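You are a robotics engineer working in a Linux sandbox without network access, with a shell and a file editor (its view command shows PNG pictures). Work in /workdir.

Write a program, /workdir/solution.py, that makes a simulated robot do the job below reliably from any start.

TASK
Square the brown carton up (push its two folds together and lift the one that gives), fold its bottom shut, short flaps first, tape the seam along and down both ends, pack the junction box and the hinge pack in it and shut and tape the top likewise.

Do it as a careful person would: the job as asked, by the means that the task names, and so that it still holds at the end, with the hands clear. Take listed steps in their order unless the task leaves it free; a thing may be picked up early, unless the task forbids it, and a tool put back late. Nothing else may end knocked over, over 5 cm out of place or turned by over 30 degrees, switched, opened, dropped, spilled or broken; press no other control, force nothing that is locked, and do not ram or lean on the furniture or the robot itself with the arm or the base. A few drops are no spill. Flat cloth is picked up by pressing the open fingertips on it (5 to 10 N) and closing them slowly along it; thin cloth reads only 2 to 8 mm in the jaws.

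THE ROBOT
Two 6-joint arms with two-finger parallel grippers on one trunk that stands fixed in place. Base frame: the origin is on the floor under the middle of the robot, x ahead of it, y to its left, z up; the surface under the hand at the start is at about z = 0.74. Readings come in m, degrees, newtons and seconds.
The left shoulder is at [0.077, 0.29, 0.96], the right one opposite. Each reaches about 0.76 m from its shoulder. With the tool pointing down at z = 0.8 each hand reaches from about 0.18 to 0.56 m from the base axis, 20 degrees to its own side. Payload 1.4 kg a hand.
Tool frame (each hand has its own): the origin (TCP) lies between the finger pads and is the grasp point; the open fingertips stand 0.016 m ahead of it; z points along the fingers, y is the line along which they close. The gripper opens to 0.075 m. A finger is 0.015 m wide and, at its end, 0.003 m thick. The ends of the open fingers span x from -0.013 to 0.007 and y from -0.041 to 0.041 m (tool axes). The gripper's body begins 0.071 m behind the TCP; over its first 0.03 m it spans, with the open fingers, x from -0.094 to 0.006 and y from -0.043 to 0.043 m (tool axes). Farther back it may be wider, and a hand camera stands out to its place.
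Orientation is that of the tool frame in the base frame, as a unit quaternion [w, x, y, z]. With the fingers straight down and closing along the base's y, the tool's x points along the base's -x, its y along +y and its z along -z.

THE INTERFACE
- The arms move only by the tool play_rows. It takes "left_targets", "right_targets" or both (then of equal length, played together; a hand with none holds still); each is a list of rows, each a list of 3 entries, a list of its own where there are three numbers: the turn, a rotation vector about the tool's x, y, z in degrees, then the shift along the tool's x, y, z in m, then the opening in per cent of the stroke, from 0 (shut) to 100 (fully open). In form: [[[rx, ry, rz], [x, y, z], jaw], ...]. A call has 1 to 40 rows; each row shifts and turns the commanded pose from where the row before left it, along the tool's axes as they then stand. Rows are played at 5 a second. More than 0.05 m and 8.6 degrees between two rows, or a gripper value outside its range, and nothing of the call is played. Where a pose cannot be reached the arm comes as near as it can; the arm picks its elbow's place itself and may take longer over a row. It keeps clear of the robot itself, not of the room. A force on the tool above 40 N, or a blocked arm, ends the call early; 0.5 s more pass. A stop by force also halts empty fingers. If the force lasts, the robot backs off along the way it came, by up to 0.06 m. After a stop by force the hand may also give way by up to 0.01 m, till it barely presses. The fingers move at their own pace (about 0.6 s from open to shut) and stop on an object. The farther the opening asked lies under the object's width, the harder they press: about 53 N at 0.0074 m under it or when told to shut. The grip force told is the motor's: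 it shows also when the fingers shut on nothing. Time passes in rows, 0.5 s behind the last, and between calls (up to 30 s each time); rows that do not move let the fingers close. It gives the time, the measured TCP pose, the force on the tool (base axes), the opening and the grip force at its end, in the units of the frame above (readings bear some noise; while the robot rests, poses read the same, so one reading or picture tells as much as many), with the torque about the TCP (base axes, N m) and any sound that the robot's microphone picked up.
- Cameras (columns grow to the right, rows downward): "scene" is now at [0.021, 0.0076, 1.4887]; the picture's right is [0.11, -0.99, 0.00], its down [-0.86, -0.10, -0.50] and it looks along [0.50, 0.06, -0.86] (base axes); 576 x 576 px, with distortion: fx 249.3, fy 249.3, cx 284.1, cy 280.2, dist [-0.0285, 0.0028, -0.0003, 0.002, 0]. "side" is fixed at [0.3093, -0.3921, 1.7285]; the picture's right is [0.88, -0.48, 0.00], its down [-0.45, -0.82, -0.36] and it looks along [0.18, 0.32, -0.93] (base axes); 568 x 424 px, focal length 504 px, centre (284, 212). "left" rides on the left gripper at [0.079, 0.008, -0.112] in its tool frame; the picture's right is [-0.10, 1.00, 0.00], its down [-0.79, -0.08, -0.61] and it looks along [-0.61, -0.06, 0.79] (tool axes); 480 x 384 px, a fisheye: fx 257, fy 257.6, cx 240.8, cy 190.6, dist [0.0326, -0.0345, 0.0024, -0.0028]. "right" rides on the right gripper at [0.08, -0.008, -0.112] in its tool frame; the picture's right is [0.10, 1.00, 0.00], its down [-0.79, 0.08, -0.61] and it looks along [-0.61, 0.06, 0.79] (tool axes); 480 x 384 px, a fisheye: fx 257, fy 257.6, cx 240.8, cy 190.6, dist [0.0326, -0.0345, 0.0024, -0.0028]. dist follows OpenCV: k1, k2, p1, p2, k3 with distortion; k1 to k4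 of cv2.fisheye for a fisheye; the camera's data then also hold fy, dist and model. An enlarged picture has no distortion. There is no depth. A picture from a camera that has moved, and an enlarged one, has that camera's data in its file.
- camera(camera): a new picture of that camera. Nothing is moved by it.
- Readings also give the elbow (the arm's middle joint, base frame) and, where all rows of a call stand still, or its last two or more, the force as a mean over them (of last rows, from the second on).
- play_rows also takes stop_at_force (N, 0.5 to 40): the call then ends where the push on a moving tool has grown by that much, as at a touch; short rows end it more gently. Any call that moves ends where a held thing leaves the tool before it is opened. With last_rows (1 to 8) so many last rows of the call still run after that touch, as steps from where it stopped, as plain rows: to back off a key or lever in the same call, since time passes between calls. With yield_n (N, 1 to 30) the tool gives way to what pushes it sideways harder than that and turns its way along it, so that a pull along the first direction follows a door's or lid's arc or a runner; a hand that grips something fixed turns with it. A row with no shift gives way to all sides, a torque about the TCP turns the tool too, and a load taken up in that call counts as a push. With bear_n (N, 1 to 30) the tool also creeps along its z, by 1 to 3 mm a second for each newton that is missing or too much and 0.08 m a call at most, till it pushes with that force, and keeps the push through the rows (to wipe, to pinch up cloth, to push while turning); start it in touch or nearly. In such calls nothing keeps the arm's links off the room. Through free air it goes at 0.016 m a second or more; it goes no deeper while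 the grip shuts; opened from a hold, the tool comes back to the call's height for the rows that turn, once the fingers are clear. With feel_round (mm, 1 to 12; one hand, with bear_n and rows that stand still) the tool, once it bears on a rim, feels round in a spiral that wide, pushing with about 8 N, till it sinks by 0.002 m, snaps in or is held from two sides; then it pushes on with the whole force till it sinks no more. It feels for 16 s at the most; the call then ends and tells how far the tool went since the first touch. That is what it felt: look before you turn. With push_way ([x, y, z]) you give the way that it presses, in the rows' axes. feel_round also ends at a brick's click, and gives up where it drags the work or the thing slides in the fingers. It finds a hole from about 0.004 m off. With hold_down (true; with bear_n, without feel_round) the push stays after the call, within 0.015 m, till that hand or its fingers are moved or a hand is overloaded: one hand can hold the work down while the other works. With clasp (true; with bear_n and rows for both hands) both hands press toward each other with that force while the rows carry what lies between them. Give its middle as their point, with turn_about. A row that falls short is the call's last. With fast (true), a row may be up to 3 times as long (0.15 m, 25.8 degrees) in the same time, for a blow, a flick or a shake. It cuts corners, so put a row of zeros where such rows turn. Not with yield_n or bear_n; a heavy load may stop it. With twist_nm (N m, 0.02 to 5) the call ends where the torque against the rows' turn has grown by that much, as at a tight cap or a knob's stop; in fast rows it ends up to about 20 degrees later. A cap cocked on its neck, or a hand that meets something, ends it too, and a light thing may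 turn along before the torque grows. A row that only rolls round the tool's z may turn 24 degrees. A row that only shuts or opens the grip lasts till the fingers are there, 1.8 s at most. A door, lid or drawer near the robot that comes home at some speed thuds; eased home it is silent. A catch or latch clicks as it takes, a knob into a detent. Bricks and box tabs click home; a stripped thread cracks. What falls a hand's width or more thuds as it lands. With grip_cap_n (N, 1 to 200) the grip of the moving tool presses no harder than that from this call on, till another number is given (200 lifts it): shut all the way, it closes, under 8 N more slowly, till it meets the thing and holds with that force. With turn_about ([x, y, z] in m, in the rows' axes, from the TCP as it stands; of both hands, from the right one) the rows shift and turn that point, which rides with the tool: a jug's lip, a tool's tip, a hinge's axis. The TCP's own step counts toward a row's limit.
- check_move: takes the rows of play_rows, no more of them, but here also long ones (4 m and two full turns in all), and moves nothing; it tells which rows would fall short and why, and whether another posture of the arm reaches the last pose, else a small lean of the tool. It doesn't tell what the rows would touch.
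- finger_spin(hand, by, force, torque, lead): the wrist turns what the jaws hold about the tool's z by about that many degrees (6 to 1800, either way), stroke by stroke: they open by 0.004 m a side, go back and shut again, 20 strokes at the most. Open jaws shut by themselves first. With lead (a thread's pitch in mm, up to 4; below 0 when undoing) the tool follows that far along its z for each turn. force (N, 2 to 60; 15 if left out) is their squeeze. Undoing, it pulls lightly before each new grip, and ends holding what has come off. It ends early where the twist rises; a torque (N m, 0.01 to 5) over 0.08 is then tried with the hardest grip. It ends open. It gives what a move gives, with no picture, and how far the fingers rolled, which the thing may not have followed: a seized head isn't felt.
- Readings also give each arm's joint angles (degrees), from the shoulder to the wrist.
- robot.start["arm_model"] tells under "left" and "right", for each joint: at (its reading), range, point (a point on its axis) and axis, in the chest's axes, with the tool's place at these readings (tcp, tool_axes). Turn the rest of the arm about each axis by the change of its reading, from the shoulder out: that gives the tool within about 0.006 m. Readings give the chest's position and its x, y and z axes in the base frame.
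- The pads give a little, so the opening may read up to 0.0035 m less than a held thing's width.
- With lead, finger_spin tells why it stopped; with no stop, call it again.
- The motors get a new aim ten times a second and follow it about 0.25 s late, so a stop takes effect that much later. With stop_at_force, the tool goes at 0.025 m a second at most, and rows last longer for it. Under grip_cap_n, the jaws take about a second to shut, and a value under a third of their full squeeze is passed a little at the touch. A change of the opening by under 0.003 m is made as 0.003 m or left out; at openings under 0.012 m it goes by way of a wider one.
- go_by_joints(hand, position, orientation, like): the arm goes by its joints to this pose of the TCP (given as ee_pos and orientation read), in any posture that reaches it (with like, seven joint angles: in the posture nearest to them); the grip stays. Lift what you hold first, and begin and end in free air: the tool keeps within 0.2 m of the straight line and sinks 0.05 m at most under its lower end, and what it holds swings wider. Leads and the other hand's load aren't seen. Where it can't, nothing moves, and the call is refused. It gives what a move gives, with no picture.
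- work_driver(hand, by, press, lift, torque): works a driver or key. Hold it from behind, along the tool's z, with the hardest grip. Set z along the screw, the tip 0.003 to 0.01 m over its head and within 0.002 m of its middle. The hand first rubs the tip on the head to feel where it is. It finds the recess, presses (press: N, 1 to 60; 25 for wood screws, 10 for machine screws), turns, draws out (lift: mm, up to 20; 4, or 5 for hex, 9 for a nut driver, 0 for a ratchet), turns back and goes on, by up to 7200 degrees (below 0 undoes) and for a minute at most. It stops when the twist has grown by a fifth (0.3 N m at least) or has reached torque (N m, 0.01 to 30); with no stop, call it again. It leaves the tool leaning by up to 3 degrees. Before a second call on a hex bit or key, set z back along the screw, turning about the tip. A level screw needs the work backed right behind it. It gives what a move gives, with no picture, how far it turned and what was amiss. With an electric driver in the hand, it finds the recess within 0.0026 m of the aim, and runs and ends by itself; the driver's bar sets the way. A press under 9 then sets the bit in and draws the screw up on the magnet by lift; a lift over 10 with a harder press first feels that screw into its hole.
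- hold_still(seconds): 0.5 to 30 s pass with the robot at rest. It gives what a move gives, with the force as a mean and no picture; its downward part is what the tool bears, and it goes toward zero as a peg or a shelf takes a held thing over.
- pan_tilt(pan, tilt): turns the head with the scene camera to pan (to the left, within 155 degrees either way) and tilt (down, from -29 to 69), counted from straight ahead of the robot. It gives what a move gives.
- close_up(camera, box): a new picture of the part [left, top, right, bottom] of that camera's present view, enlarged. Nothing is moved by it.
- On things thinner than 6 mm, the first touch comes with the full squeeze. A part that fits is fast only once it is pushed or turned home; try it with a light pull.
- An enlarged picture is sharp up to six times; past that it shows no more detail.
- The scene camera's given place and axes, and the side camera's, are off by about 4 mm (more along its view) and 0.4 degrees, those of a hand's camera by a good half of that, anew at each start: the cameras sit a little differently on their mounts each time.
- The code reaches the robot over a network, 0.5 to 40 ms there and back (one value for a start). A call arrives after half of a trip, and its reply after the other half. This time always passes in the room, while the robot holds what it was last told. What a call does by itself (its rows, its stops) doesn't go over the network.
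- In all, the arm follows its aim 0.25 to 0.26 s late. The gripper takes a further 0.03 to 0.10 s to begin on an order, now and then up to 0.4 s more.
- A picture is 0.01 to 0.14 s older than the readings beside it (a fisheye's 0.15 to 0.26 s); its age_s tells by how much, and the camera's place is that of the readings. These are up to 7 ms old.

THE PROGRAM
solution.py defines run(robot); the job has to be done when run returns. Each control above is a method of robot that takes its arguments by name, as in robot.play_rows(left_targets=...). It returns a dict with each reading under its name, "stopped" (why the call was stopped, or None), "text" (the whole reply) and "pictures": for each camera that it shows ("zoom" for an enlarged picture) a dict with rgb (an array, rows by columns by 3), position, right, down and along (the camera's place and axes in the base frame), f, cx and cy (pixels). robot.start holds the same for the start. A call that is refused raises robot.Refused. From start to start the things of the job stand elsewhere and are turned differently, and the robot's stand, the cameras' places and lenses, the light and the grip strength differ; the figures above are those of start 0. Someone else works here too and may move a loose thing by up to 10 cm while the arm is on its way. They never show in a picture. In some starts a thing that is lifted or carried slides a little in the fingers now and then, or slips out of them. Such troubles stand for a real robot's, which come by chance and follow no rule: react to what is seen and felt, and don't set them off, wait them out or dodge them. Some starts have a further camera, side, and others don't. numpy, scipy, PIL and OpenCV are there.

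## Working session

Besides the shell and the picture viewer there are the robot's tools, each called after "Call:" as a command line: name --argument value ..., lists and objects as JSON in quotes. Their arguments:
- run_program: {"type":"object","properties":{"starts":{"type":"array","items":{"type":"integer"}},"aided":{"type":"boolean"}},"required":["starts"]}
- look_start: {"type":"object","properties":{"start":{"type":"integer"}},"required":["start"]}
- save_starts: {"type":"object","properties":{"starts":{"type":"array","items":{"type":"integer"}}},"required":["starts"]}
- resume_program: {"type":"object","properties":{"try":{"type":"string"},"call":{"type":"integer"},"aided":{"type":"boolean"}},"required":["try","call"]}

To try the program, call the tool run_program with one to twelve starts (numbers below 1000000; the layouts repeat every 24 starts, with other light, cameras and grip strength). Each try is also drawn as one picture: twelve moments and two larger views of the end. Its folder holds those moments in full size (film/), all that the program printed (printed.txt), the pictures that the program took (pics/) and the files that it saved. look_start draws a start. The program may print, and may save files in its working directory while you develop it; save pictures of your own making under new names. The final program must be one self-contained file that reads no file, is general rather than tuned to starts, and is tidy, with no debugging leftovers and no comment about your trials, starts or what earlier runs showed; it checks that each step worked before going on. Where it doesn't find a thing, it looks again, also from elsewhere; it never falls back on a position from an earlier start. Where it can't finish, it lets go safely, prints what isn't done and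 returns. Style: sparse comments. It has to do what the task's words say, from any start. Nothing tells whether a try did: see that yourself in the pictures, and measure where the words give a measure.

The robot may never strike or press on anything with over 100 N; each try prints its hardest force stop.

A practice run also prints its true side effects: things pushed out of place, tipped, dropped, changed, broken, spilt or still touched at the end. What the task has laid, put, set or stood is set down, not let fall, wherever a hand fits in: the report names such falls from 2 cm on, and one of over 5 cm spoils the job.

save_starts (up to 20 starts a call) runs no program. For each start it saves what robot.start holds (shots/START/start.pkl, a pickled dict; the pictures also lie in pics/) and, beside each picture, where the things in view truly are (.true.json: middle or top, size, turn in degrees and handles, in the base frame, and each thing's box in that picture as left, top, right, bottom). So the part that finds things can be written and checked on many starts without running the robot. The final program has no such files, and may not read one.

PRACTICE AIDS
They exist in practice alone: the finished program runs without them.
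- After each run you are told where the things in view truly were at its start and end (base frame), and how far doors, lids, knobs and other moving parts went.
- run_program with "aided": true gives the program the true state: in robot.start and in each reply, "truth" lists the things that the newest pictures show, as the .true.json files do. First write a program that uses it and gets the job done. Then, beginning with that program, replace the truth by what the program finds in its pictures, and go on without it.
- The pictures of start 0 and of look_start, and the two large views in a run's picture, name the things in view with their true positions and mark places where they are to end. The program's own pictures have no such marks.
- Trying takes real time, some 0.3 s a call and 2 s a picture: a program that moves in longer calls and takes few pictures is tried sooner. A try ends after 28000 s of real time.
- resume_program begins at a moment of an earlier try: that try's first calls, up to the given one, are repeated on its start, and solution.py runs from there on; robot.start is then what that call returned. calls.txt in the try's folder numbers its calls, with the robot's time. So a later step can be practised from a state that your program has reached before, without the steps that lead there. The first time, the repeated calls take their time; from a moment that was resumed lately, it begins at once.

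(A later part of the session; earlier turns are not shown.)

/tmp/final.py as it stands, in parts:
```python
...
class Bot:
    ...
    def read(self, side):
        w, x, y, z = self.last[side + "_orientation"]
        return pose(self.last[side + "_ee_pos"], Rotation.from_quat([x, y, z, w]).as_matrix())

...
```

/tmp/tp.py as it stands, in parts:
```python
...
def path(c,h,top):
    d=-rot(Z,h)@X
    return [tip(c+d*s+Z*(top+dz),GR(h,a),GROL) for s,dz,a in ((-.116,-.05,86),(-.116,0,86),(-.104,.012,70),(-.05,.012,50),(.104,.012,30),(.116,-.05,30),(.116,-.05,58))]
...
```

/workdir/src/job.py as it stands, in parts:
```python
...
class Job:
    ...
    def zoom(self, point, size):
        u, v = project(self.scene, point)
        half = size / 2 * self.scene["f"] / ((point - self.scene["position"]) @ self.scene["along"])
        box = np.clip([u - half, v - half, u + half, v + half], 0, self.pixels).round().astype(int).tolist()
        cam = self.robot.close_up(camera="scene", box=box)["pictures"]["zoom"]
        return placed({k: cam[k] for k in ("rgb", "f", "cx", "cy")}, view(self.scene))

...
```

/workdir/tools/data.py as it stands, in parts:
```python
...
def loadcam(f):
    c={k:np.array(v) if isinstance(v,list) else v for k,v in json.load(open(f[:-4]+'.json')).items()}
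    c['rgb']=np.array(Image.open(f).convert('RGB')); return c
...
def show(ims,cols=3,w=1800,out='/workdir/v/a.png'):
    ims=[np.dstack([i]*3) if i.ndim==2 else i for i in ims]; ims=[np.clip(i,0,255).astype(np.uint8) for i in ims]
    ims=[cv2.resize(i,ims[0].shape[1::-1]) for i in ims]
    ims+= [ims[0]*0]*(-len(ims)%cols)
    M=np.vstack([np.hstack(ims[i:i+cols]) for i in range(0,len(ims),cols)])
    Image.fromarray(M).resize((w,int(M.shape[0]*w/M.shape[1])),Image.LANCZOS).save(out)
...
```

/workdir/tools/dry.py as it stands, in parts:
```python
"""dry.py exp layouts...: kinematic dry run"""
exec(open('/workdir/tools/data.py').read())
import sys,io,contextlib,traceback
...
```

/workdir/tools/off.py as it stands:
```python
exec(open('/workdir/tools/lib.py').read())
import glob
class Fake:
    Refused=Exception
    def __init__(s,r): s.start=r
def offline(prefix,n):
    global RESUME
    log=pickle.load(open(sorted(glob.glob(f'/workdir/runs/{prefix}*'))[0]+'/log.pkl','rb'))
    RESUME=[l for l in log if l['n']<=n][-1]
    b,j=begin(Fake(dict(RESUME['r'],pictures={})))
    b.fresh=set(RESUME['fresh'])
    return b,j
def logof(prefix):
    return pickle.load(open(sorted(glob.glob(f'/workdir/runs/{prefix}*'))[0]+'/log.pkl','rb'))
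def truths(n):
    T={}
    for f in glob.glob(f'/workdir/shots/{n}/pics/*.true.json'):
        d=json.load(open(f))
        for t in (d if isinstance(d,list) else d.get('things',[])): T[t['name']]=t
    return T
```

View /workdir/v/a.png

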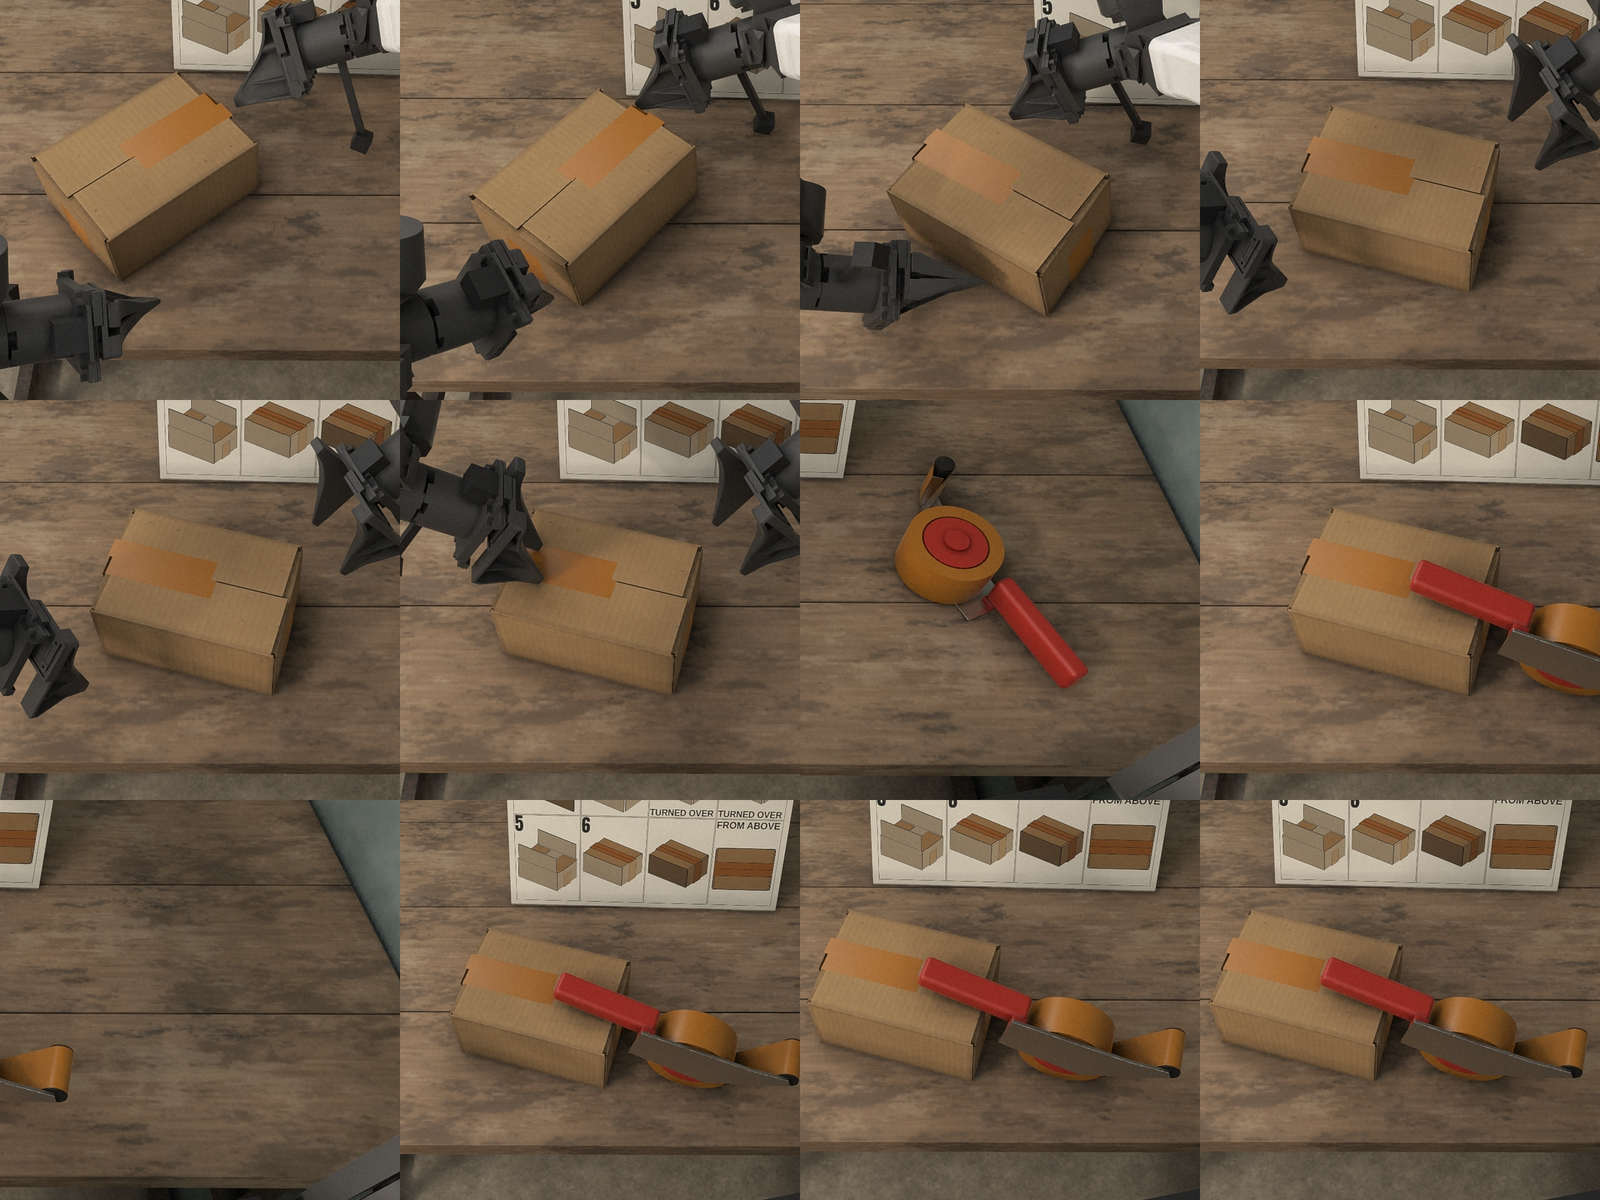

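```bash
cd /workdir; python3 - <<'E'
exec(open('tools/data.py').read())
ims=[]
for s in range(120,132):
    fs=sorted(glob.glob(f'/workdir/runs/130_start{s}/pics/*zoom.png'),key=lambda f:int(f.split('/')[-1].split('_')[0]))
    im=loadcam(fs[-1])['rgb'].copy(); cv2.putText(im,str(s),(5,25),0,0.9,(255,255,0),2); ims.append(im)
    print(s, open(f'/workdir/runs/130_start{s}/printed.txt').read().strip() if os.path.exists(f'/workdir/runs/130_start{s}/printed.txt') else None, sum(1 for _ in open(f'/workdir/runs/130_start{s}/calls.txt')))
show(ims,4,1800)
E
```

```text
120  603
121  631
122 Stopped because the tape does not take. Not done: shut and tape the top. 999
123  627
124  647
125  593
126  621
127  728
128  661
129  597
130  588
131  654
```

View /workdir/v/a.png

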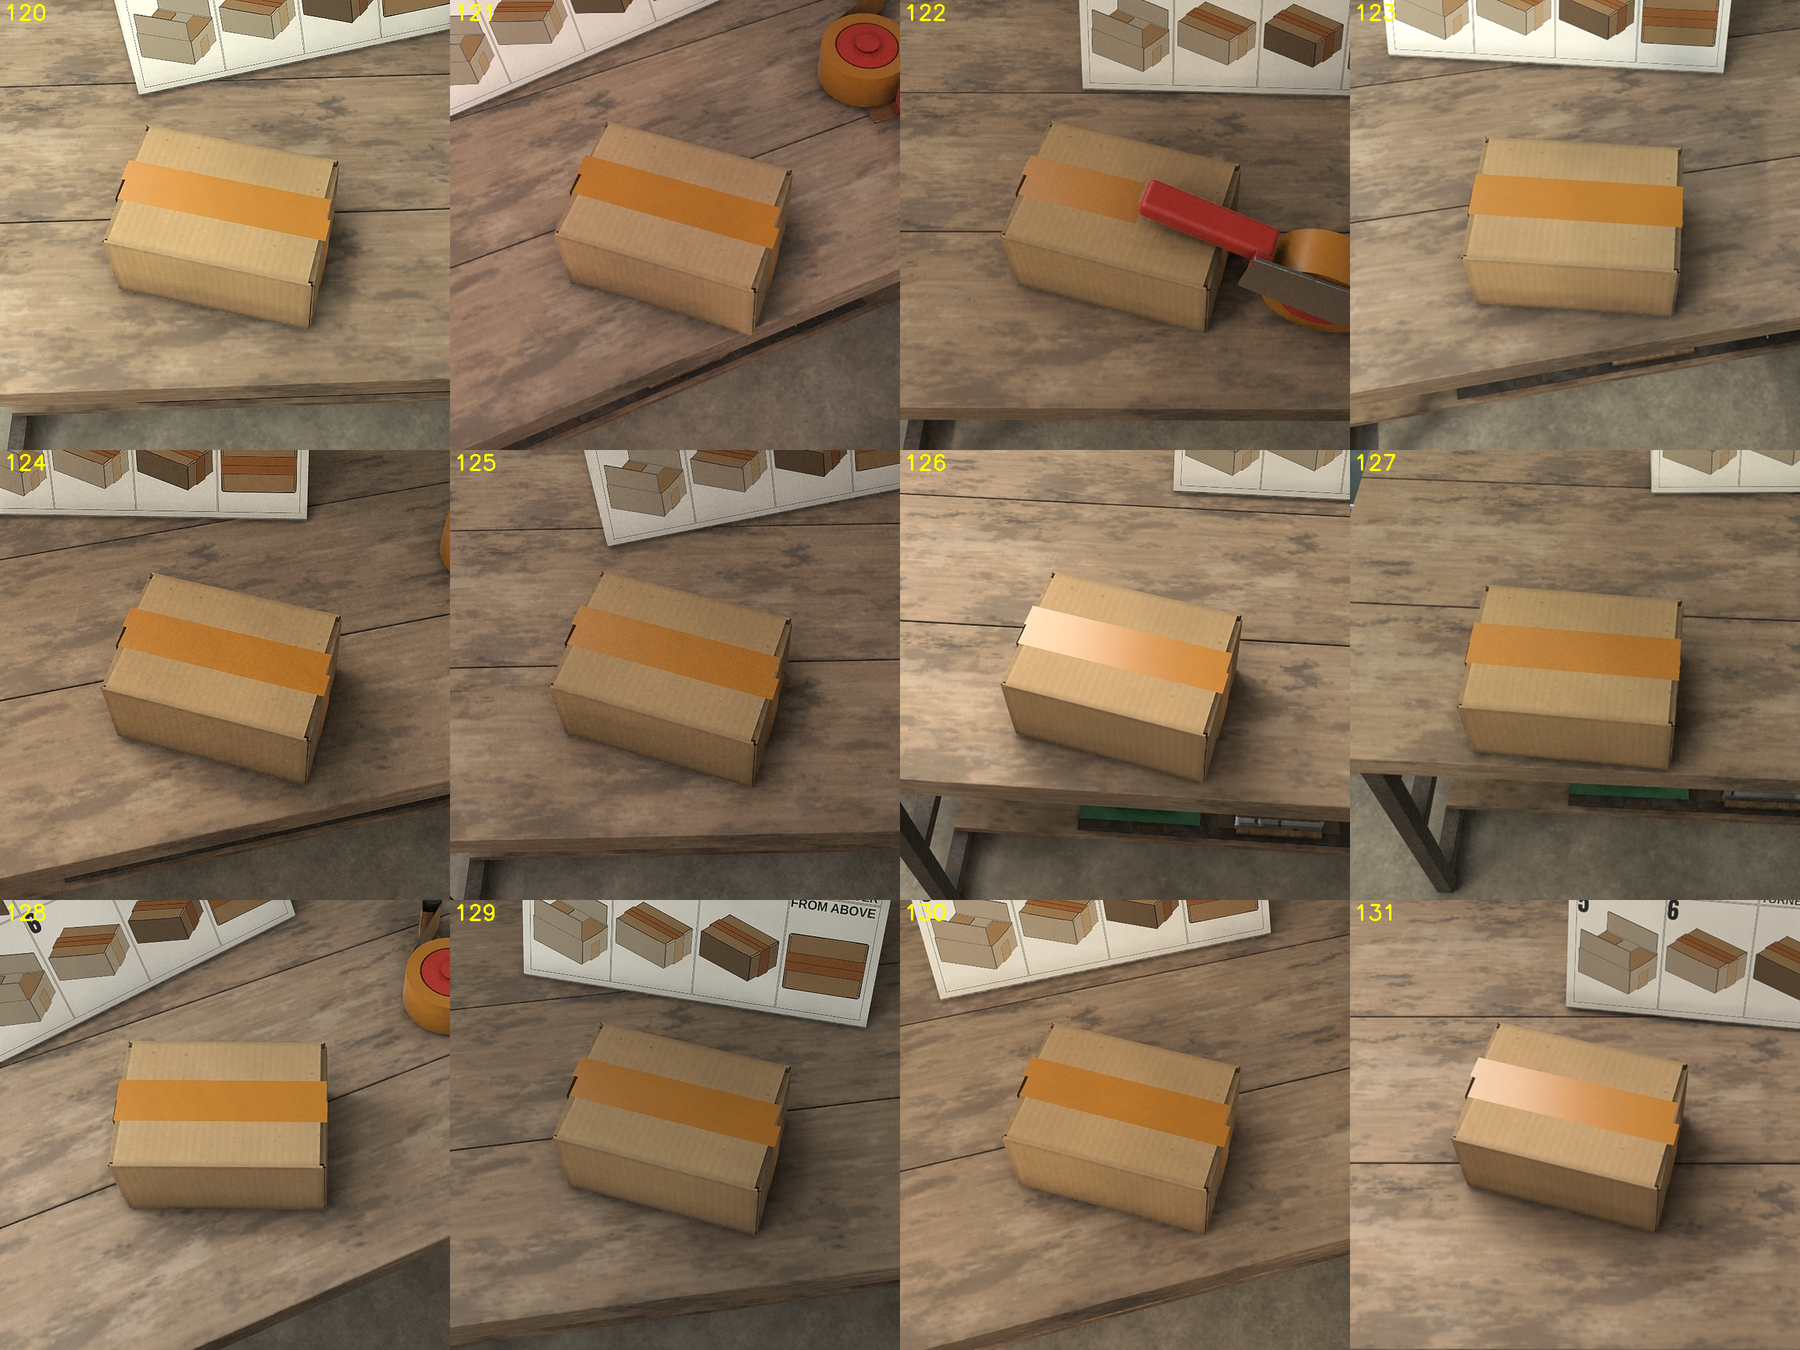

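```bash
cd /workdir; sed -n 1,150p src/eye.py; cat tools/off.py; cat exp/e69.py exp/e59.py
```

```text
def view(cam):
    return pose(cam["position"], frame(cam["along"], cam["down"]))


def placed(cam, T):
    return dict(cam, position=T[:3, 3], right=T[:3, 0], down=T[:3, 1], along=T[:3, 2])


def project(cam, P):
    x, y, z = np.moveaxis(at(inv(view(cam)), P), -1, 0)
    if cam.get("model") == "fisheye":
        r = np.hypot(x, y) + 1e-12
        t = np.minimum(np.arctan2(r, z), 1.3)
        s = t * np.polyval([*cam["dist"][::-1], 1], t * t) / r
        x, y = x * s, y * s
    else:
        x, y = x / z, y / z
        if "dist" in cam:
            k1, k2, p1, p2, k3 = cam["dist"]
            r = x * x + y * y
            s = np.polyval([k3, k2, k1, 1], r)
            x, y = x * s + 2 * p1 * x * y + p2 * (r + 2 * x * x), y * s + p1 * (r + 2 * y * y) + 2 * p2 * x * y
    return np.stack([cam["cx"] + cam["f"] * x, cam["cy"] + cam.get("fy", cam["f"]) * y], -1) - 0.5


def sample(cam, P, image=None):
    """The picture's colours at a grid of points, and where it shows them."""
    uv = project(cam, P).astype(np.float32)
    image = cam["rgb"] if image is None else image
    h, w = image.shape[:2]
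    seen = (uv[..., 0] > 1) & (uv[..., 0] < w - 2) & (uv[..., 1] > 1) & (uv[..., 1] < h - 2)
    if cam.get("model") == "fisheye":
        seen &= np.hypot(uv[..., 0] - cam["cx"], uv[..., 1] - cam["cy"]) < cam["f"]
    return cv2.remap(image, uv[..., 0], uv[..., 1], cv2.INTER_LINEAR, borderMode=cv2.BORDER_REPLICATE), seen


CELL = 0.00125
CORNER = vec(0.1, -0.85)


def grid(z):
    x, y = np.meshgrid(CORNER[0] + CELL * np.arange(680), CORNER[1] + CELL * np.arange(1120), indexing="ij")
    return np.stack([x, y, np.full_like(x, z)], -1)


def mosaic(cams, z):
    G = grid(z)
    top = np.zeros(G.shape, np.uint8)
    for cam in cams:
        image, seen = sample(cam, G)
        top[seen] = image[seen]
    return top


def grain(rgb):
    g = np.log(rgb.astype(np.float32).sum(-1) + 20)
    return np.clip(cv2.GaussianBlur(g, (0, 0), 1.2) - cv2.GaussianBlur(g, (0, 0), 5), -0.08, 0.08)


def nudged(T, d):
    return pose(T[:3, 3] + d[:3], expm(d[3:6]) @ T[:3, :3])


def locate(cam, top, z, usable, reaches=(44, 8, 3)):
    """Matches a hand picture to the table's grain: the camera as it truly stands, table points and their pixels."""
    G, ref, half = grid(z), grain(top), 16
    for reach in reaches:
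        image, seen = sample(cam, G)
        ray = G - cam["position"]
        seen &= np.linalg.norm(ray, axis=-1) < 2.2 * abs(ray[0, 0, 2])
        good = cv2.erode((seen & usable).astype(np.uint8), np.ones((2 * half, 2 * half), np.uint8))
        mine, m = grain(image), half + reach
        a, b = [], []
        for i in range(m, G.shape[0] - m, 14):
            for j in range(m, G.shape[1] - m, 14):
                if not good[i, j]:
                    continue
                score = cv2.matchTemplate(ref[i - m:i + m + 1, j - m:j + m + 1], mine[i - half:i + half + 1, j - half:j + half + 1], cv2.TM_CCOEFF_NORMED)
                p, q = np.unravel_index(score.argmax(), score.shape)
                if score[p, q] > (0.55 if reach > 10 else 0.75) and 0 < p < 2 * reach and 0 < q < 2 * reach:
                    peak = [(s[2] - s[0]) / (4 * s[1] - 2 * s[0] - 2 * s[2] + 1e-9) for s in (score[p - 1:p + 2, q], score[p, q - 1:q + 2])]
                    a.append(G[i, j])
                    b.append(G[i, j] + CELL * vec(p - reach + peak[0], q - reach + peak[1], 0))
        if len(a) < 15:
            return None
        a, b = np.array(a), np.array(b)
        keep = cv2.findHomography(a[:, :2] * 1000, b[:, :2] * 1000, cv2.RANSAC, 3 if reach > 10 else 1.2)[1].ravel() > 0
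        if keep.sum() < 15:
            return None
        points, pixels, V = b[keep], project(cam, a[keep]), view(cam)
        fit = least_squares(lambda d: np.r_[(project(placed(cam, nudged(V, d)), points) - pixels).ravel(), d[:3] * 50, d[3:] * 10], np.zeros(6), loss="soft_l1")
        cam = placed(cam, nudged(V, fit.x))
    return cam, points, pixels


def truer(side, q, arm):
    """The tool's true pose at read joint angles."""
    T = fk(side, q + slip(side, q, arm))
    return shifted(T, arm[9:18].reshape(3, 3) @ (at(T, -TCP) - BASE[side] - AMID))


def joints(side, T, arm):
    q = ik(side, shifted(T, -arm[9:18].reshape(3, 3) @ (at(T, -TCP) - BASE[side] - AMID)))[0]
    return q - slip(side, q - slip(side, q - arm[:6], arm), arm)


def calibrate(scene, z, shots, doubt):
    """Fits the scene camera's place, the table's height, each arm's errors and its camera's mount to matched pictures."""
    arms = [np.r_[vec(0.01, 0.01, 0.015), k * vec(0.05, 0.04, 0.05), [0.009 * k] * 3, [0.005 * k] * 9, [0.002] * 3, [0.004] * 3] for k in doubt]
    spread = np.r_[[0.004] * 3, [0.007] * 3, 0.01, *arms, ([0.0008] * 3 + [0.003] * 3) * len(shots)]

    def errors(x, side, q, mount, cam, points, pixels):
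        eye, some = scene["position"] + x[:3], slice(None, None, len(points) // 30 + 1)
        ray = (points[some] - scene["position"]) @ expm(x[3:6]).T
        T = nudged(truer(side, q, x[7:]), x[31:]) @ nudged(mount, x[25:])
        return (project(placed(cam, T), eye + ray * (z + x[6] - eye[2]) / ray[:, 2:]) - pixels[some]).ravel() / 0.35

    x = np.zeros(len(spread))
    for n in range(5):
        H, g = np.diag(spread ** -2), x / spread ** 2
        for i, shot in enumerate(shots):
            mine = np.r_[:7, 7 + 24 * SIDES.index(shot[0]) + np.arange(24), 55 + 6 * i + np.arange(6)]
            r = errors(x[mine], *shot)
            J = np.array([errors(x[mine] + d, *shot) - r for d in np.eye(len(mine)) * 1e-6]) / 1e-6
            weighed = J / np.hypot(1, r / 3 * (n > 1))
            H[np.ix_(mine, mine)] += weighed @ J.T
            g[mine] += weighed @ r
        x -= np.linalg.solve(H, g)
    return placed(scene, nudged(view(scene), x)), z + x[6], dict(left=x[7:31], right=x[31:55])


TINTS = dict(wood=(0, 0), card=(0.045, 0.14), tape=(0.29, 0.62), red=(0.93, -0.03), grey=(-0.11, -0.125), blue=(-0.3, -0.38))


def tint(rgb):
    return -np.diff(np.log(cv2.GaussianBlur(rgb.astype(np.float32), (0, 0), 1.3) + 3))


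def shade(rgb):
    return np.dstack([tint(rgb), np.log(cv2.GaussianBlur(rgb.sum(-1, dtype=np.float32), (0, 0), 0.8) + 20) / 5])


def commonest(tints):
    tints = tints.reshape(-1, 2)
    mode = np.median(tints, 0)
    for _ in range(6):
        mode = np.median(tints[np.linalg.norm(tints - mode, axis=1) < 0.06], 0)
    return mode
exec(open('/workdir/tools/lib.py').read())
import glob
class Fake:
    Refused=Exception
    def __init__(s,r): s.start=r
def offline(prefix,n):
    global RESUME
    log=pickle.load(open(sorted(glob.glob(f'/workdir/runs/{prefix}*'))[0]+'/log.pkl','rb'))
    RESUME=[l for l in log if l['n']<=n][-1]
    b,j=begin(Fake(dict(RESUME['r'],pictures={})))
    b.fresh=set(RESUME['fresh'])
    return b,j
def logof(prefix):
    return pickle.load(open(sorted(glob.glob(f'/workdir/runs/{prefix}*'))[0]+'/log.pkl','rb'))
def truths(n):
    T={}
    for f in glob.glob(f'/workdir/shots/{n}/pics/*.true.json'):
        d=json.load(open(f))
        for t in (d if isinstance(d,list) else d.get('things',[])): T[t['name']]=t
    return T
def run(robot):
    b,j=begin(robot)
    try:
        j.see()
        if j.upright(): j.restore_gun()
        else: j.stand(j.site + X * 0.01, (-106, -98)); j.shut()
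        j.see()
    except Halt as e: print('HALT',e); j.recover(); j.see()
    finally:
        robot.pan_tilt(pan=120,tilt=0)

def run(robot):
    b,j=begin(robot)
    try:
        for name,step in j.steps():
            step(); print("DONE",name,b.robot.n,round(b.last["clock"]))
        j.stand_back(); j.see()
    except Halt as e: print('HALT',e); j.recover(); j.see()
    finally:
        robot.pan_tilt(pan=120,tilt=0)
```

```bash
cd /workdir; cat src/bot.py src/plan.py; cat tools/mk.py
```

```text
SIDES = ("left", "right")


def friction(q):
    weight = 0.92 * np.sin(q[1]) + 0.58 * np.cos(q[1] + q[2] - FORE_BEND) + 0.15 * np.cos(q[1:4].sum())
    return np.radians([0.28, 0.21 + abs(weight), 0.85, 1.0, 0.8, 0.8])


class Halt(Exception):
    """The job cannot go on."""


class Stopped(Halt):
    """A move was cut short."""


def nearest(side, T):
    """T, or where a joint's limit forbids it, the fingertips in their place and the hand turned as little as may be."""
    q, margin = ik(side, T)
    if margin > 0.5:
        return T
    miss = lambda P: np.r_[at(P - T, TIP), 0.03 * logm(P[:3, :3] @ T[:3, :3].T)]
    bounds = LOW + SLIP[side] + 0.01, HIGH + SLIP[side] - 0.01
    fit = least_squares(lambda q: miss(fk(side, q)), np.clip(q, *bounds), bounds=bounds); margin < -5 and print(f"!{side[0]}{margin:.0f}", end=" ")
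    if np.linalg.norm(fit.fun) > 0.015:
        raise Stopped("out of reach")
    return fk(side, fit.x)


class Bot:
    def __init__(self, robot):
        self.robot = robot
        self.last = robot.start
        self.errors = {s: np.zeros(18) for s in SIDES}
        self.cmd = {s: self.hand(s) for s in SIDES}
        self.sent = {s: self.read(s) for s in SIDES}
        self.drag = {s: np.zeros(6) for s in SIDES}
        self.jaw = {s: 100.0 for s in SIDES}
        self.load = {s: (0.0, TIP) for s in SIDES}
        self.cargo = {s: np.zeros((0, 3)) for s in SIDES}
        self.rips = 0

    def read(self, side):
        w, x, y, z = self.last[side + "_orientation"]
        return pose(self.last[side + "_ee_pos"], Rotation.from_quat([x, y, z, w]).as_matrix())

    def hand(self, side):
        return truer(side, ik(side, self.read(side))[0], self.errors[side])

    def opening(self, side):
        return self.last[side + "_opening"]

    def force(self, side):
        return vec(*self.last.get(side + "_mean force", self.last[side + "_force"]))

    def line(self, side, *goals, speed=0.12, spin=35, start=None):
        path, A = [], self.cmd[side] if start is None else start
        for B in goals:
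            n = int(np.ceil(max(np.linalg.norm(B[:3, 3] - A[:3, 3]) / (0.2 * speed),
                                np.degrees(np.linalg.norm(logm(A[:3, :3].T @ B[:3, :3]))) / (0.2 * spin), 1)))
            path += [blend(A, B, (i + 1) / n) for i in range(n)]
            A = B
        return path

    def swing(self, side, B, start=None):
        A = self.cmd[side] if start is None else start
        ends = ik(side, A)[0], ik(side, B)[0]
        path = np.array([fk(side, q) for q in np.linspace(*ends, 9)])
        steps = np.diff(path, axis=0)
        n = int(8 * max(np.linalg.norm(steps[:, :3, 3], axis=1).max() / 0.04, np.linalg.norm(steps[:, :3, :3], axis=(1, 2)).max() / 0.18))
        return [fk(side, q) for q in np.linspace(*ends, n + 2)[1:-1]] + [B]

    def play(self, left=None, right=None, jaws=None, rest=0, **options):
        """Follows the paths, leading each joint by its friction."""
        paths = {s: [nearest(s, T) for T in p] for s, p in zip(SIDES, (left, right)) if p is not None}
        for s, value in (jaws or {}).items():
            self.jaw[s] = float(value)
            paths.setdefault(s, [self.cmd[s]])
        state = {s: (self.cmd[s], self.sent[s], self.drag[s]) for s in paths}
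        rows = []
        for i in range(max(map(len, paths.values())) + rest):
            new, parts = {}, 1
            for s, (aim, sent, drag) in state.items():
                T = paths[s][min(i, len(paths[s]) - 1)]
                q = joints(s, T, self.errors[s])
                drag = np.clip(drag + (q - joints(s, aim, self.errors[s])) / 0.003, -1, 1)
                sag = levers(s, q, self.load[s][1])[:, 2] * self.load[s][0] / STIFF
                new[s] = T, fk(s, np.clip(q + sag + friction(q) * drag, LOW + 0.01, HIGH - 0.01)), drag
                D = inv(sent) @ new[s][1]
                parts = max(parts, int(np.linalg.norm(D[:3, 3]) / 0.049) + 1, int(np.linalg.norm(logm(D[:3, :3])) / 0.148) + 1)
            rows += [{s: (blend(state[s][0], new[s][0], k / parts), blend(state[s][1], new[s][1], k / parts), new[s][2]) for s in paths}
                     for k in range(1, parts + 1)]
            state = new
        for first in range(0, len(rows), 40):
            chunk, args = rows[first:first + 40], {}
            for s in paths:
                sent = [self.sent[s]] + [row[s][1] for row in chunk]
                steps = [inv(P) @ Q for P, Q in zip(sent, sent[1:])]
                args[s + "_targets"] = [[np.degrees(logm(D[:3, :3])).tolist(), D[:3, 3].tolist(), self.jaw[s]] for D in steps]
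            self.last = self.robot.play_rows(**args, **options)
            short = {s: v for s in paths for k, v in self.last.items() if s in k and "out of reach" in k}
            self.rips += len(re.findall(r"\brip", self.last["text"]))
            for s in paths:
                self.cmd[s], self.sent[s], self.drag[s] = chunk[-1][s]
            self.after()
            why = self.last["stopped"]; (why or short) and print("!! stopped", str(why or short)[:120])
            if short and (first + 40 < len(rows) or max(map(float, re.findall(r"short by ([\d.]+) m", str(short))), default=1) > 0.015):
                why = why or "out of reach"
            for s in SIDES if why else short:
                self.reaim(s)
            if why:
                raise Stopped(why)

    def reaim(self, side):
        """A stop leaves the arm's aim unknown; this makes it the measured pose."""
        self.cmd[side], self.sent[side], self.drag[side] = self.hand(side), self.read(side), np.zeros(6)
        position, orientation, like = (list(map(float, self.last[side + key])) for key in ("_ee_pos", "_orientation", "_joint angles"))
        with suppress(self.robot.Refused):
            self.last = self.robot.go_by_joints(hand=side, position=position, orientation=orientation, like=like); self.after()

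    def after(self):
        pass

    def go(self, side, *goals, jaw=None, speed=0.12, spin=35, **options):
        self.play(**{side: self.line(side, *goals, speed=speed, spin=spin)}, jaws=None if jaw is None else {side: jaw}, **options)

    def grip(self, side, jaw, **options):
        self.play(jaws={side: jaw}, rest=2, **options)

    def settle(self, rounds=2, **goals):
        for _ in range(rounds):
            self.play(**{s: self.line(s, shifted(self.cmd[s], at(T, TIP) - at(self.hand(s), TIP))) for s, T in goals.items()}, rest=1)
LIMB = 0.04
CUBE = np.array([(x, y, z) for x in (-1, 1) for y in (-1, 1) for z in (-1, 1)])
ATTITUDES = np.array([down(yaw, lean, toward) for lean in range(0, 95, 10)
                      for toward in np.linspace(-180, 180, 1 + round(30 * np.sin(np.radians(lean))), endpoint=False)
                      for yaw in range(-180, 180, 15)])


def hull(opening):
    """Points on the hand in tool axes, and the room that each should have."""
    points = []
    for s in (-1, 1):
        for d in (0.012, 0.027, 0.042, 0.058, 0.074):
            points += [(x, s * (opening / 2 + 0.003 + 0.31 * d), 0.016 - d) for x in np.linspace(0.006, -0.004 - 1.23 * d, 2 + int(d / 0.018))]
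        points += [(x, s * y, z) for x in (-0.094, -0.06, -0.027, 0.006) for y in (0.015, 0.043) for z in (-0.073, -0.097)]
        points += [(x, s * 0.018, z) for x in (0.035, 0.068, 0.1) for z in (-0.107, -0.137)]
    points += [(x - 0.044, y, z) for x, y in zip(*arc(0.034, np.arange(0, 360, 60))) for z in (-0.13, -0.165, -0.195)]
    points = np.array(points)
    return points, np.minimum(0.22 * np.hypot(points[:, 0], points[:, 2] - 0.016), 0.02)


def carried(T, points):
    return points @ np.swapaxes(T[..., :3, :3], -1, -2) + T[..., None, :3, 3]


def distance(points, solids):
    least = np.full(points.shape[:-1], np.inf)
    for P, half in solids:
        d = abs(at(inv(P), points)) - half
        least = np.minimum(least, np.linalg.norm(np.maximum(d, 0), axis=-1) + np.minimum(d.max(-1), 0))
    return least


def room(T, solids, opening=0.0):
    """The hand's clearance at poses T; 1 is ample, 0 is a touch."""
    points, need = hull(opening)
    return (distance(carried(T, points), solids) / need).min(-1)


def forearm(side, T):
    """The middles of balls of radius LIMB that fill the forearm and the wrist."""
    q = ik(side, T)[0]
    out = np.stack([np.cos(q[..., 0]), np.sin(q[..., 0]), 0 * q[..., 0]], -1)
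    way = lambda pitch: out * np.cos(pitch)[..., None] - Z * np.sin(pitch)[..., None]
    elbow = BASE[side] + 0.02 * out + UPPER * way(q[..., 1] - np.pi / 2)
    fore, pitch = FORE * way(q[..., 1] + q[..., 2] - FORE_BEND), q[..., 1:4].sum(-1)
    wrist = elbow + fore + WRIST * way(pitch)
    return np.stack([elbow + t * fore for t in (0.4, 0.6, 0.8, 1)] + [wrist, wrist + 0.045 * way(pitch - np.pi / 2)], -2)


def ease(side, T, solids, opening=0.0):
    score = ik(side, T)[1] / 18
    fine = score > 0
    score[fine] = np.min([score[fine], room(T[fine], solids, opening), (distance(forearm(side, T[fine]), solids).min(-1) - LIMB) / 0.02], 0)
    return score


def clearance(side, T, solids, opening, cargo):
    points = np.r_[hull(opening)[0], [TIP + Y * opening / 2, TIP - Y * opening / 2], cargo]
    return np.minimum(distance(carried(T, points), solids).min(-1), distance(forearm(side, T), solids).min(-1) - LIMB)


def tips(p, R, point=TIP):
    T = np.tile(np.eye(4), (len(R), 1, 1))
    T[:, :3, :3], T[:, :3, 3] = R, p - R @ point
    return T


def touch(p, normal, R):
    """The pose in which the shut fingertips touch a face at p."""
    return tip(p + normal * (abs(normal @ R) @ (0.006, 0.003, 0)), R)


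def attitude(side, stations, opening=0.0, like=None, among=ATTITUDES):
    """The one attitude of the tool that best serves all (tip place, solids) stations."""
    score = np.full(len(among), 1.0)
    for p, _ in stations:
        score = np.minimum(score, ik(side, tips(p, among))[1] / 18)
    for p, solids in stations:
        fine = score > min(0.3, score.max() - 0.01)
        score[fine] = np.minimum(score[fine], room(tips(p, among[fine]), solids, opening))
        score[~fine] -= 9
    best = np.argmax(score + (0 if like is None else 0.1 * np.einsum("nij,ij->n", among, like)))
    return among[best], score[best]


def reaching(side, R, *points):
    """The attitude R, leaned outward no more than it takes to reach the points."""
    axis = np.cross(points[0] - BASE[side], Z)
    return max((rot(axis, lean) @ R for lean in range(0, 40, 4)), key=lambda R: min(10, *(ik(side, tip(p, R))[1] for p in points)))


def body(T):
    return [(T @ pose((-0.044, 0, -0.12)), vec(0.05, 0.045, 0.07)), (T @ pose((-0.035, 0, -0.035)), vec(0.045, 0.06, 0.03))]


def limbs(side, T, opening):
    """Clouds of points whose hulls hold the arm and the hand."""
    points, balls = hull(opening)[0], forearm(side, T)
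    x, y, z = points.T
    hand = [at(T, points[part]) for part in ((z > -0.08) & (y > 0), (z > -0.08) & (y < 0), (z < -0.06) & (x < 0.01), (z < -0.1) & (x > -0.02))]
    elbow = 3 * balls[0] - 2 * balls[1]
    return [(np.array(part)[:, None] + CUBE * pad).reshape(-1, 3)
            for parts, pad in ((hand, 0.008), (([BASE[side], elbow], [elbow, balls[3]], balls[3:]), LIMB)) for part in parts]


#!/usr/bin/env python3
"""mk.py exp.py [run_dir call]...: builds solution.py for an experiment"""
import sys,pickle,glob
src=''.join(open(f'/workdir/src/{n}.py').read() for n in ('kin','eye','box','plan','bot','job','move','goods','square','turn','shut','tape','work','dev'))
E=[]
for p,n in zip(sys.argv[2::2],sys.argv[3::2]):
    log=pickle.load(open(sorted(glob.glob(f'/workdir/runs/{p}*'))[0]+'/log.pkl','rb'))
    e=[l for l in log if l['n']<=int(n)][-1]
    nxt=[l for l in log if l['n']>int(n)]
    E.append(dict(e,n=int(n),r=list(e['r']['left_ee_pos'])+list(e['r']['right_ee_pos'])))
if E: src+='\nRESUMES=pickle.loads(%r)\n'%pickle.dumps(E)
open('/workdir/solution.py','w').write(src+open(sys.argv[1]).read()+'\nrun=quiet(run)\n')
```

```bash
cd /workdir; sed -n 150,243p src/eye.py; grep -n "class Tap\|def begin" -A32 src/dev.py | head -90
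```

```text
    return mode


def kinds(rgb, wood):
    """Masks of the stuffs in a picture, told by their tint against the bench's, with an allowance for clipped red."""
    tints = tint(rgb) - wood
    tints = np.where(cv2.blur(rgb, (3, 3))[..., :1] > 248, np.maximum(tints, tints[..., 1:]), tints)
    nearest = np.linalg.norm(tints[..., None, :] - np.float32(list(TINTS.values())), axis=-1).argmin(-1)
    return {name: np.float32(nearest == i) for i, name in enumerate(TINTS)}


def front_edge(top, stuff, start):
    """The first long step along the bench's grain on the way from start to the robot; its x points into the bench."""
    bare = (cv2.erode(stuff["wood"], np.ones((25, 25))) > 0) & (grid(0)[..., 0] > start[0] - 0.1)
    dx, dy = np.gradient(grain(top))
    yaws = np.degrees(np.angle(((dx + 1j * dy)[bare] ** 2).sum())) / 2 + np.arange(-3, 3.1, 0.5)
    back, shades, steps = np.arange(0, 0.45, 0.002), np.dstack([shade(cv2.medianBlur(top, 9)), stuff["grey"]]), []
    lattice = np.stack(np.broadcast_arrays(-back[:, None], np.linspace(-0.4, 0.45, 120), 0), -1)
    for yaw in yaws:
        i, j = np.moveaxis(np.float32((at(pose(start, rot(Z, yaw)), lattice)[..., :2] - CORNER) / CELL), -1, 0)
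        strip = cv2.remap(shades, j, i, cv2.INTER_NEAREST)
        steps.append(np.percentile(np.linalg.norm((strip[6:] - strip[:-6])[..., :3], axis=-1) + 0.04 * strip[6:, :, 3], 30, axis=1))
    first = np.argmax(np.max(steps, 0) > 0.035)
    return pose(start, rot(Z, yaws[np.array(steps)[:, first:first + 3].sum(1).argmax()])) @ pose(-X * back[first + 6])


def cover(cam, shapes):
    mask = np.zeros(cam["rgb"].shape[:2], np.uint8)
    for points in shapes:
        cv2.fillConvexPoly(mask, cv2.convexHull(np.int32(project(cam, points) * 16)), 1, shift=4)
    return mask


def covered(cam, shapes, weight):
    mask = cover(cam, shapes)
    return cv2.mean(weight, mask)[0] * cv2.countNonZero(mask)


def contrast(cam, ring):
    """How plainly the picture changes across a chain of edges, from 0 to 1."""
    ends = project(cam, ring)
    along = np.diff(ends, axis=0)[:, None]
    across = along[..., ::-1] * (2, -2) / np.linalg.norm(along, axis=-1, keepdims=True)
    spots = ends[:-1, None] + along * np.linspace(0.05, 0.95, 20)[:, None]
    a, b = (cv2.remap(cam["shade"], np.float32(spots + k * across), None, cv2.INTER_LINEAR, borderMode=cv2.BORDER_REPLICATE) for k in (1, -1))
    return np.tanh(np.linalg.norm(a - b, axis=-1) / 0.15).mean()


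def lifted(cam, pixel, z):
    ray = view(cam)[:3, :3] @ ((pixel[0] + 0.5 - cam["cx"]) / cam["f"], (pixel[1] + 0.5 - cam["cy"]) / cam["f"], 1)
    return cam["position"] + ray * (z - cam["position"][2]) / ray[2]


def climb(score, x, steps):
    simplex = np.r_[np.zeros((1, len(x))), np.eye(len(x))]
    fit = minimize(lambda d: -score(x + d * steps), simplex[0], method="Nelder-Mead", options=dict(initial_simplex=simplex, xatol=0.03, fatol=np.inf))
    return -fit.fun, x + fit.x * steps


def seek(cam, score, clue, middle, size, yaws, tries=1):
    """The x, y and yaw with the best score, for a thing whose middle lies near one of the plainest blobs of the clue."""
    wide, steps, found = int(size * cam["f"] / 0.8), vec(0.012, 0.012, 8), []
    near, far = (cv2.blur(clue, (k * wide,) * 2, borderType=cv2.BORDER_CONSTANT) for k in (1, 3))
    blobs = cv2.blur(near - far, (wide // 2,) * 2)
    for n in range(tries):
        pixel = cv2.minMaxLoc(blobs)[3]
        cv2.circle(blobs, pixel, wide * 2 // 3, 0, -1)
        starts = [vec(*(lifted(cam, pixel, middle[2]) - rot(Z, yaw) @ middle)[:2], yaw) for yaw in yaws]
        found += [climb(score, x, steps) for x in sorted(starts, key=score)[-2 if n else -3:]]
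    return climb(score, max(found, key=lambda one: one[0])[1], -steps / 3)


def slip(side, q, arm):
    """How far the joints truly stand from their readings: offsets, droop, and a shift of the tool as far as the posture allows."""
    points, axes, T = chain(side, q)
    J = np.c_[np.cross(axes, T[:3, 3] - points), axes]
    step = J @ np.linalg.solve(J.T @ J + 0.007 * np.eye(6), np.r_[arm[6:9], 0, 0, 0])
    return arm[:6] + droop(q) + step / max(1, abs(step).max() / 0.08)


def nearness(cam, P, half):
    """A picture of a sheet's inverse depth."""
    V = inv(view(cam)) @ P
    a, b, c = np.float32(V[:3, 2] / (V[:3, 2] @ V[:3, 3]))
    v, u = (np.float32(np.arange(n) + 0.5 - middle) / np.float32(cam["f"]) for n, middle in zip(cam["rgb"].shape, (cam["cy"], cam["cx"])))
    return (a * u + (b * v + c)[:, None]) * cover(cam, [at(P, CUBE * half * (1, 1, 0))])


def edges(cam):
    """How much each pixel speaks for or against an edge between it and the next one down, and the next one to the right."""
    slopes = [np.linalg.norm(np.gradient(cam["shade"], axis=k) * np.float32([1, 1, 5]), axis=-1) for k in (0, 1)]
    steep = np.hypot(*slopes)
    plain = [cv2.dilate(np.tanh(np.minimum(steep, 2 * s) / 0.06), np.ones(shape)) + 0.3 * np.tanh(s / 0.1) - 0.8 for s, shape in zip(slopes, ((3, 1), (1, 3)))]
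    return np.array(plain) * (1 - cv2.erode(cam["pale"], None)) * (1 - cv2.dilate(cam["tape"], np.ones((9, 9))))
185:def begin(robot):
186-    if "RESUMES" in globals():
187-        globals()["RESUME"] = min(RESUMES, key=lambda e: np.linalg.norm(np.r_[robot.start["left_ee_pos"], robot.start["right_ee_pos"]] - e["r"]))
188-    b = Dev(robot)
189-    j = Aided(b)
190-    b.job = j
191-    if "RESUME" in globals():
192-        vars(j).update(RESUME["job"])
193-    def st(tag, *sides):
194-        if not b.truth: return print(f"[{b.robot.n}] {tag}", *[f"{b.opening(h) * 1000:.1f}" for h in sides])
195-        K, th, f = cartontruth(b)
196-        I = lambda v: ",".join(str(int(round(x))) for x in np.ravel(v))
197-        now = np.r_[K[:3, 3] * 1000, Rotation.from_matrix(K[:3, :3]).as_euler('ZYX', True), th]
198-        s = f"{b.robot.n} {tag}"
199-        if abs(now - getattr(b, "k0", 999)).max() > 2.5: s += f" K{I(now[:3])} ypr{I(now[3:6])} a{I(th)}"; b.k0 = now
200-        if abs(f - getattr(b, "f0", 999)).max() > 2.5: s += " f" + I(f); b.f0 = f
201-        for h in sides:
202-            s += f" {h[0].upper()}{I(at(inv(K) @ b.hand(h), TIP) * 1000)} F{I(b.force(h))} o{b.opening(h) * 1000:.0f}"
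203-        print(s)
204-    def snap(size=0.45, cam="side", P=None):
205-        b.zoom(cam if cam != "side" or "side" in robot.start["pictures"] else "scene", cartontruth(b)[0][:3, 3] if P is None else P, size)
206-    def gh(j):
207-        if not b.truth: return
208-        cams = [j.look(at(b.hand("right") @ j.H, GUN_MIDDLE), 0.45), j.glance("right")]
209-        D = inv(b.hand("right") @ j.H) @ guntruth(b)
210-        pickle.dump(dict(cams=[{k: v for k, v in c.items() if k not in ("shade", *TINTS)} for c in cams], woods=[j.wood, j.eyes["right"][1]], hand=b.hand("right"), H=j.H, G=guntruth(b), K=j.carton, T=j.truly()), open(f"gun{b.robot.n:04}.pkl", "wb"))
211-        print("inhand", ((at(D, ROLLER) - ROLLER) * 1000).round(), np.degrees(logm(D[:3, :3])).round())
212-    def gt(name, s=None, pad=None):
213-        if name not in b.truth: return
214-        t = b.truth[name]; I = lambda v: ",".join(str(int(round(x))) for x in np.ravel(v))
215-        print(b.robot.n, name, I(vec(*t["centre"]) * 1000) if s else I(at(inv(j.truly()[0]), t["centre"]) * 1000), t["yaw"], t["tilt"], *(["pad", I((at(b.hand(s), pad) - t["centre"]) * 1000), "F", I(b.force(s))] if s else []), "" if name in b.fresh else "stale")
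216-    globals().update(st=st, snap=snap, gt=gt, gh=gh)
217-    return b, j
```

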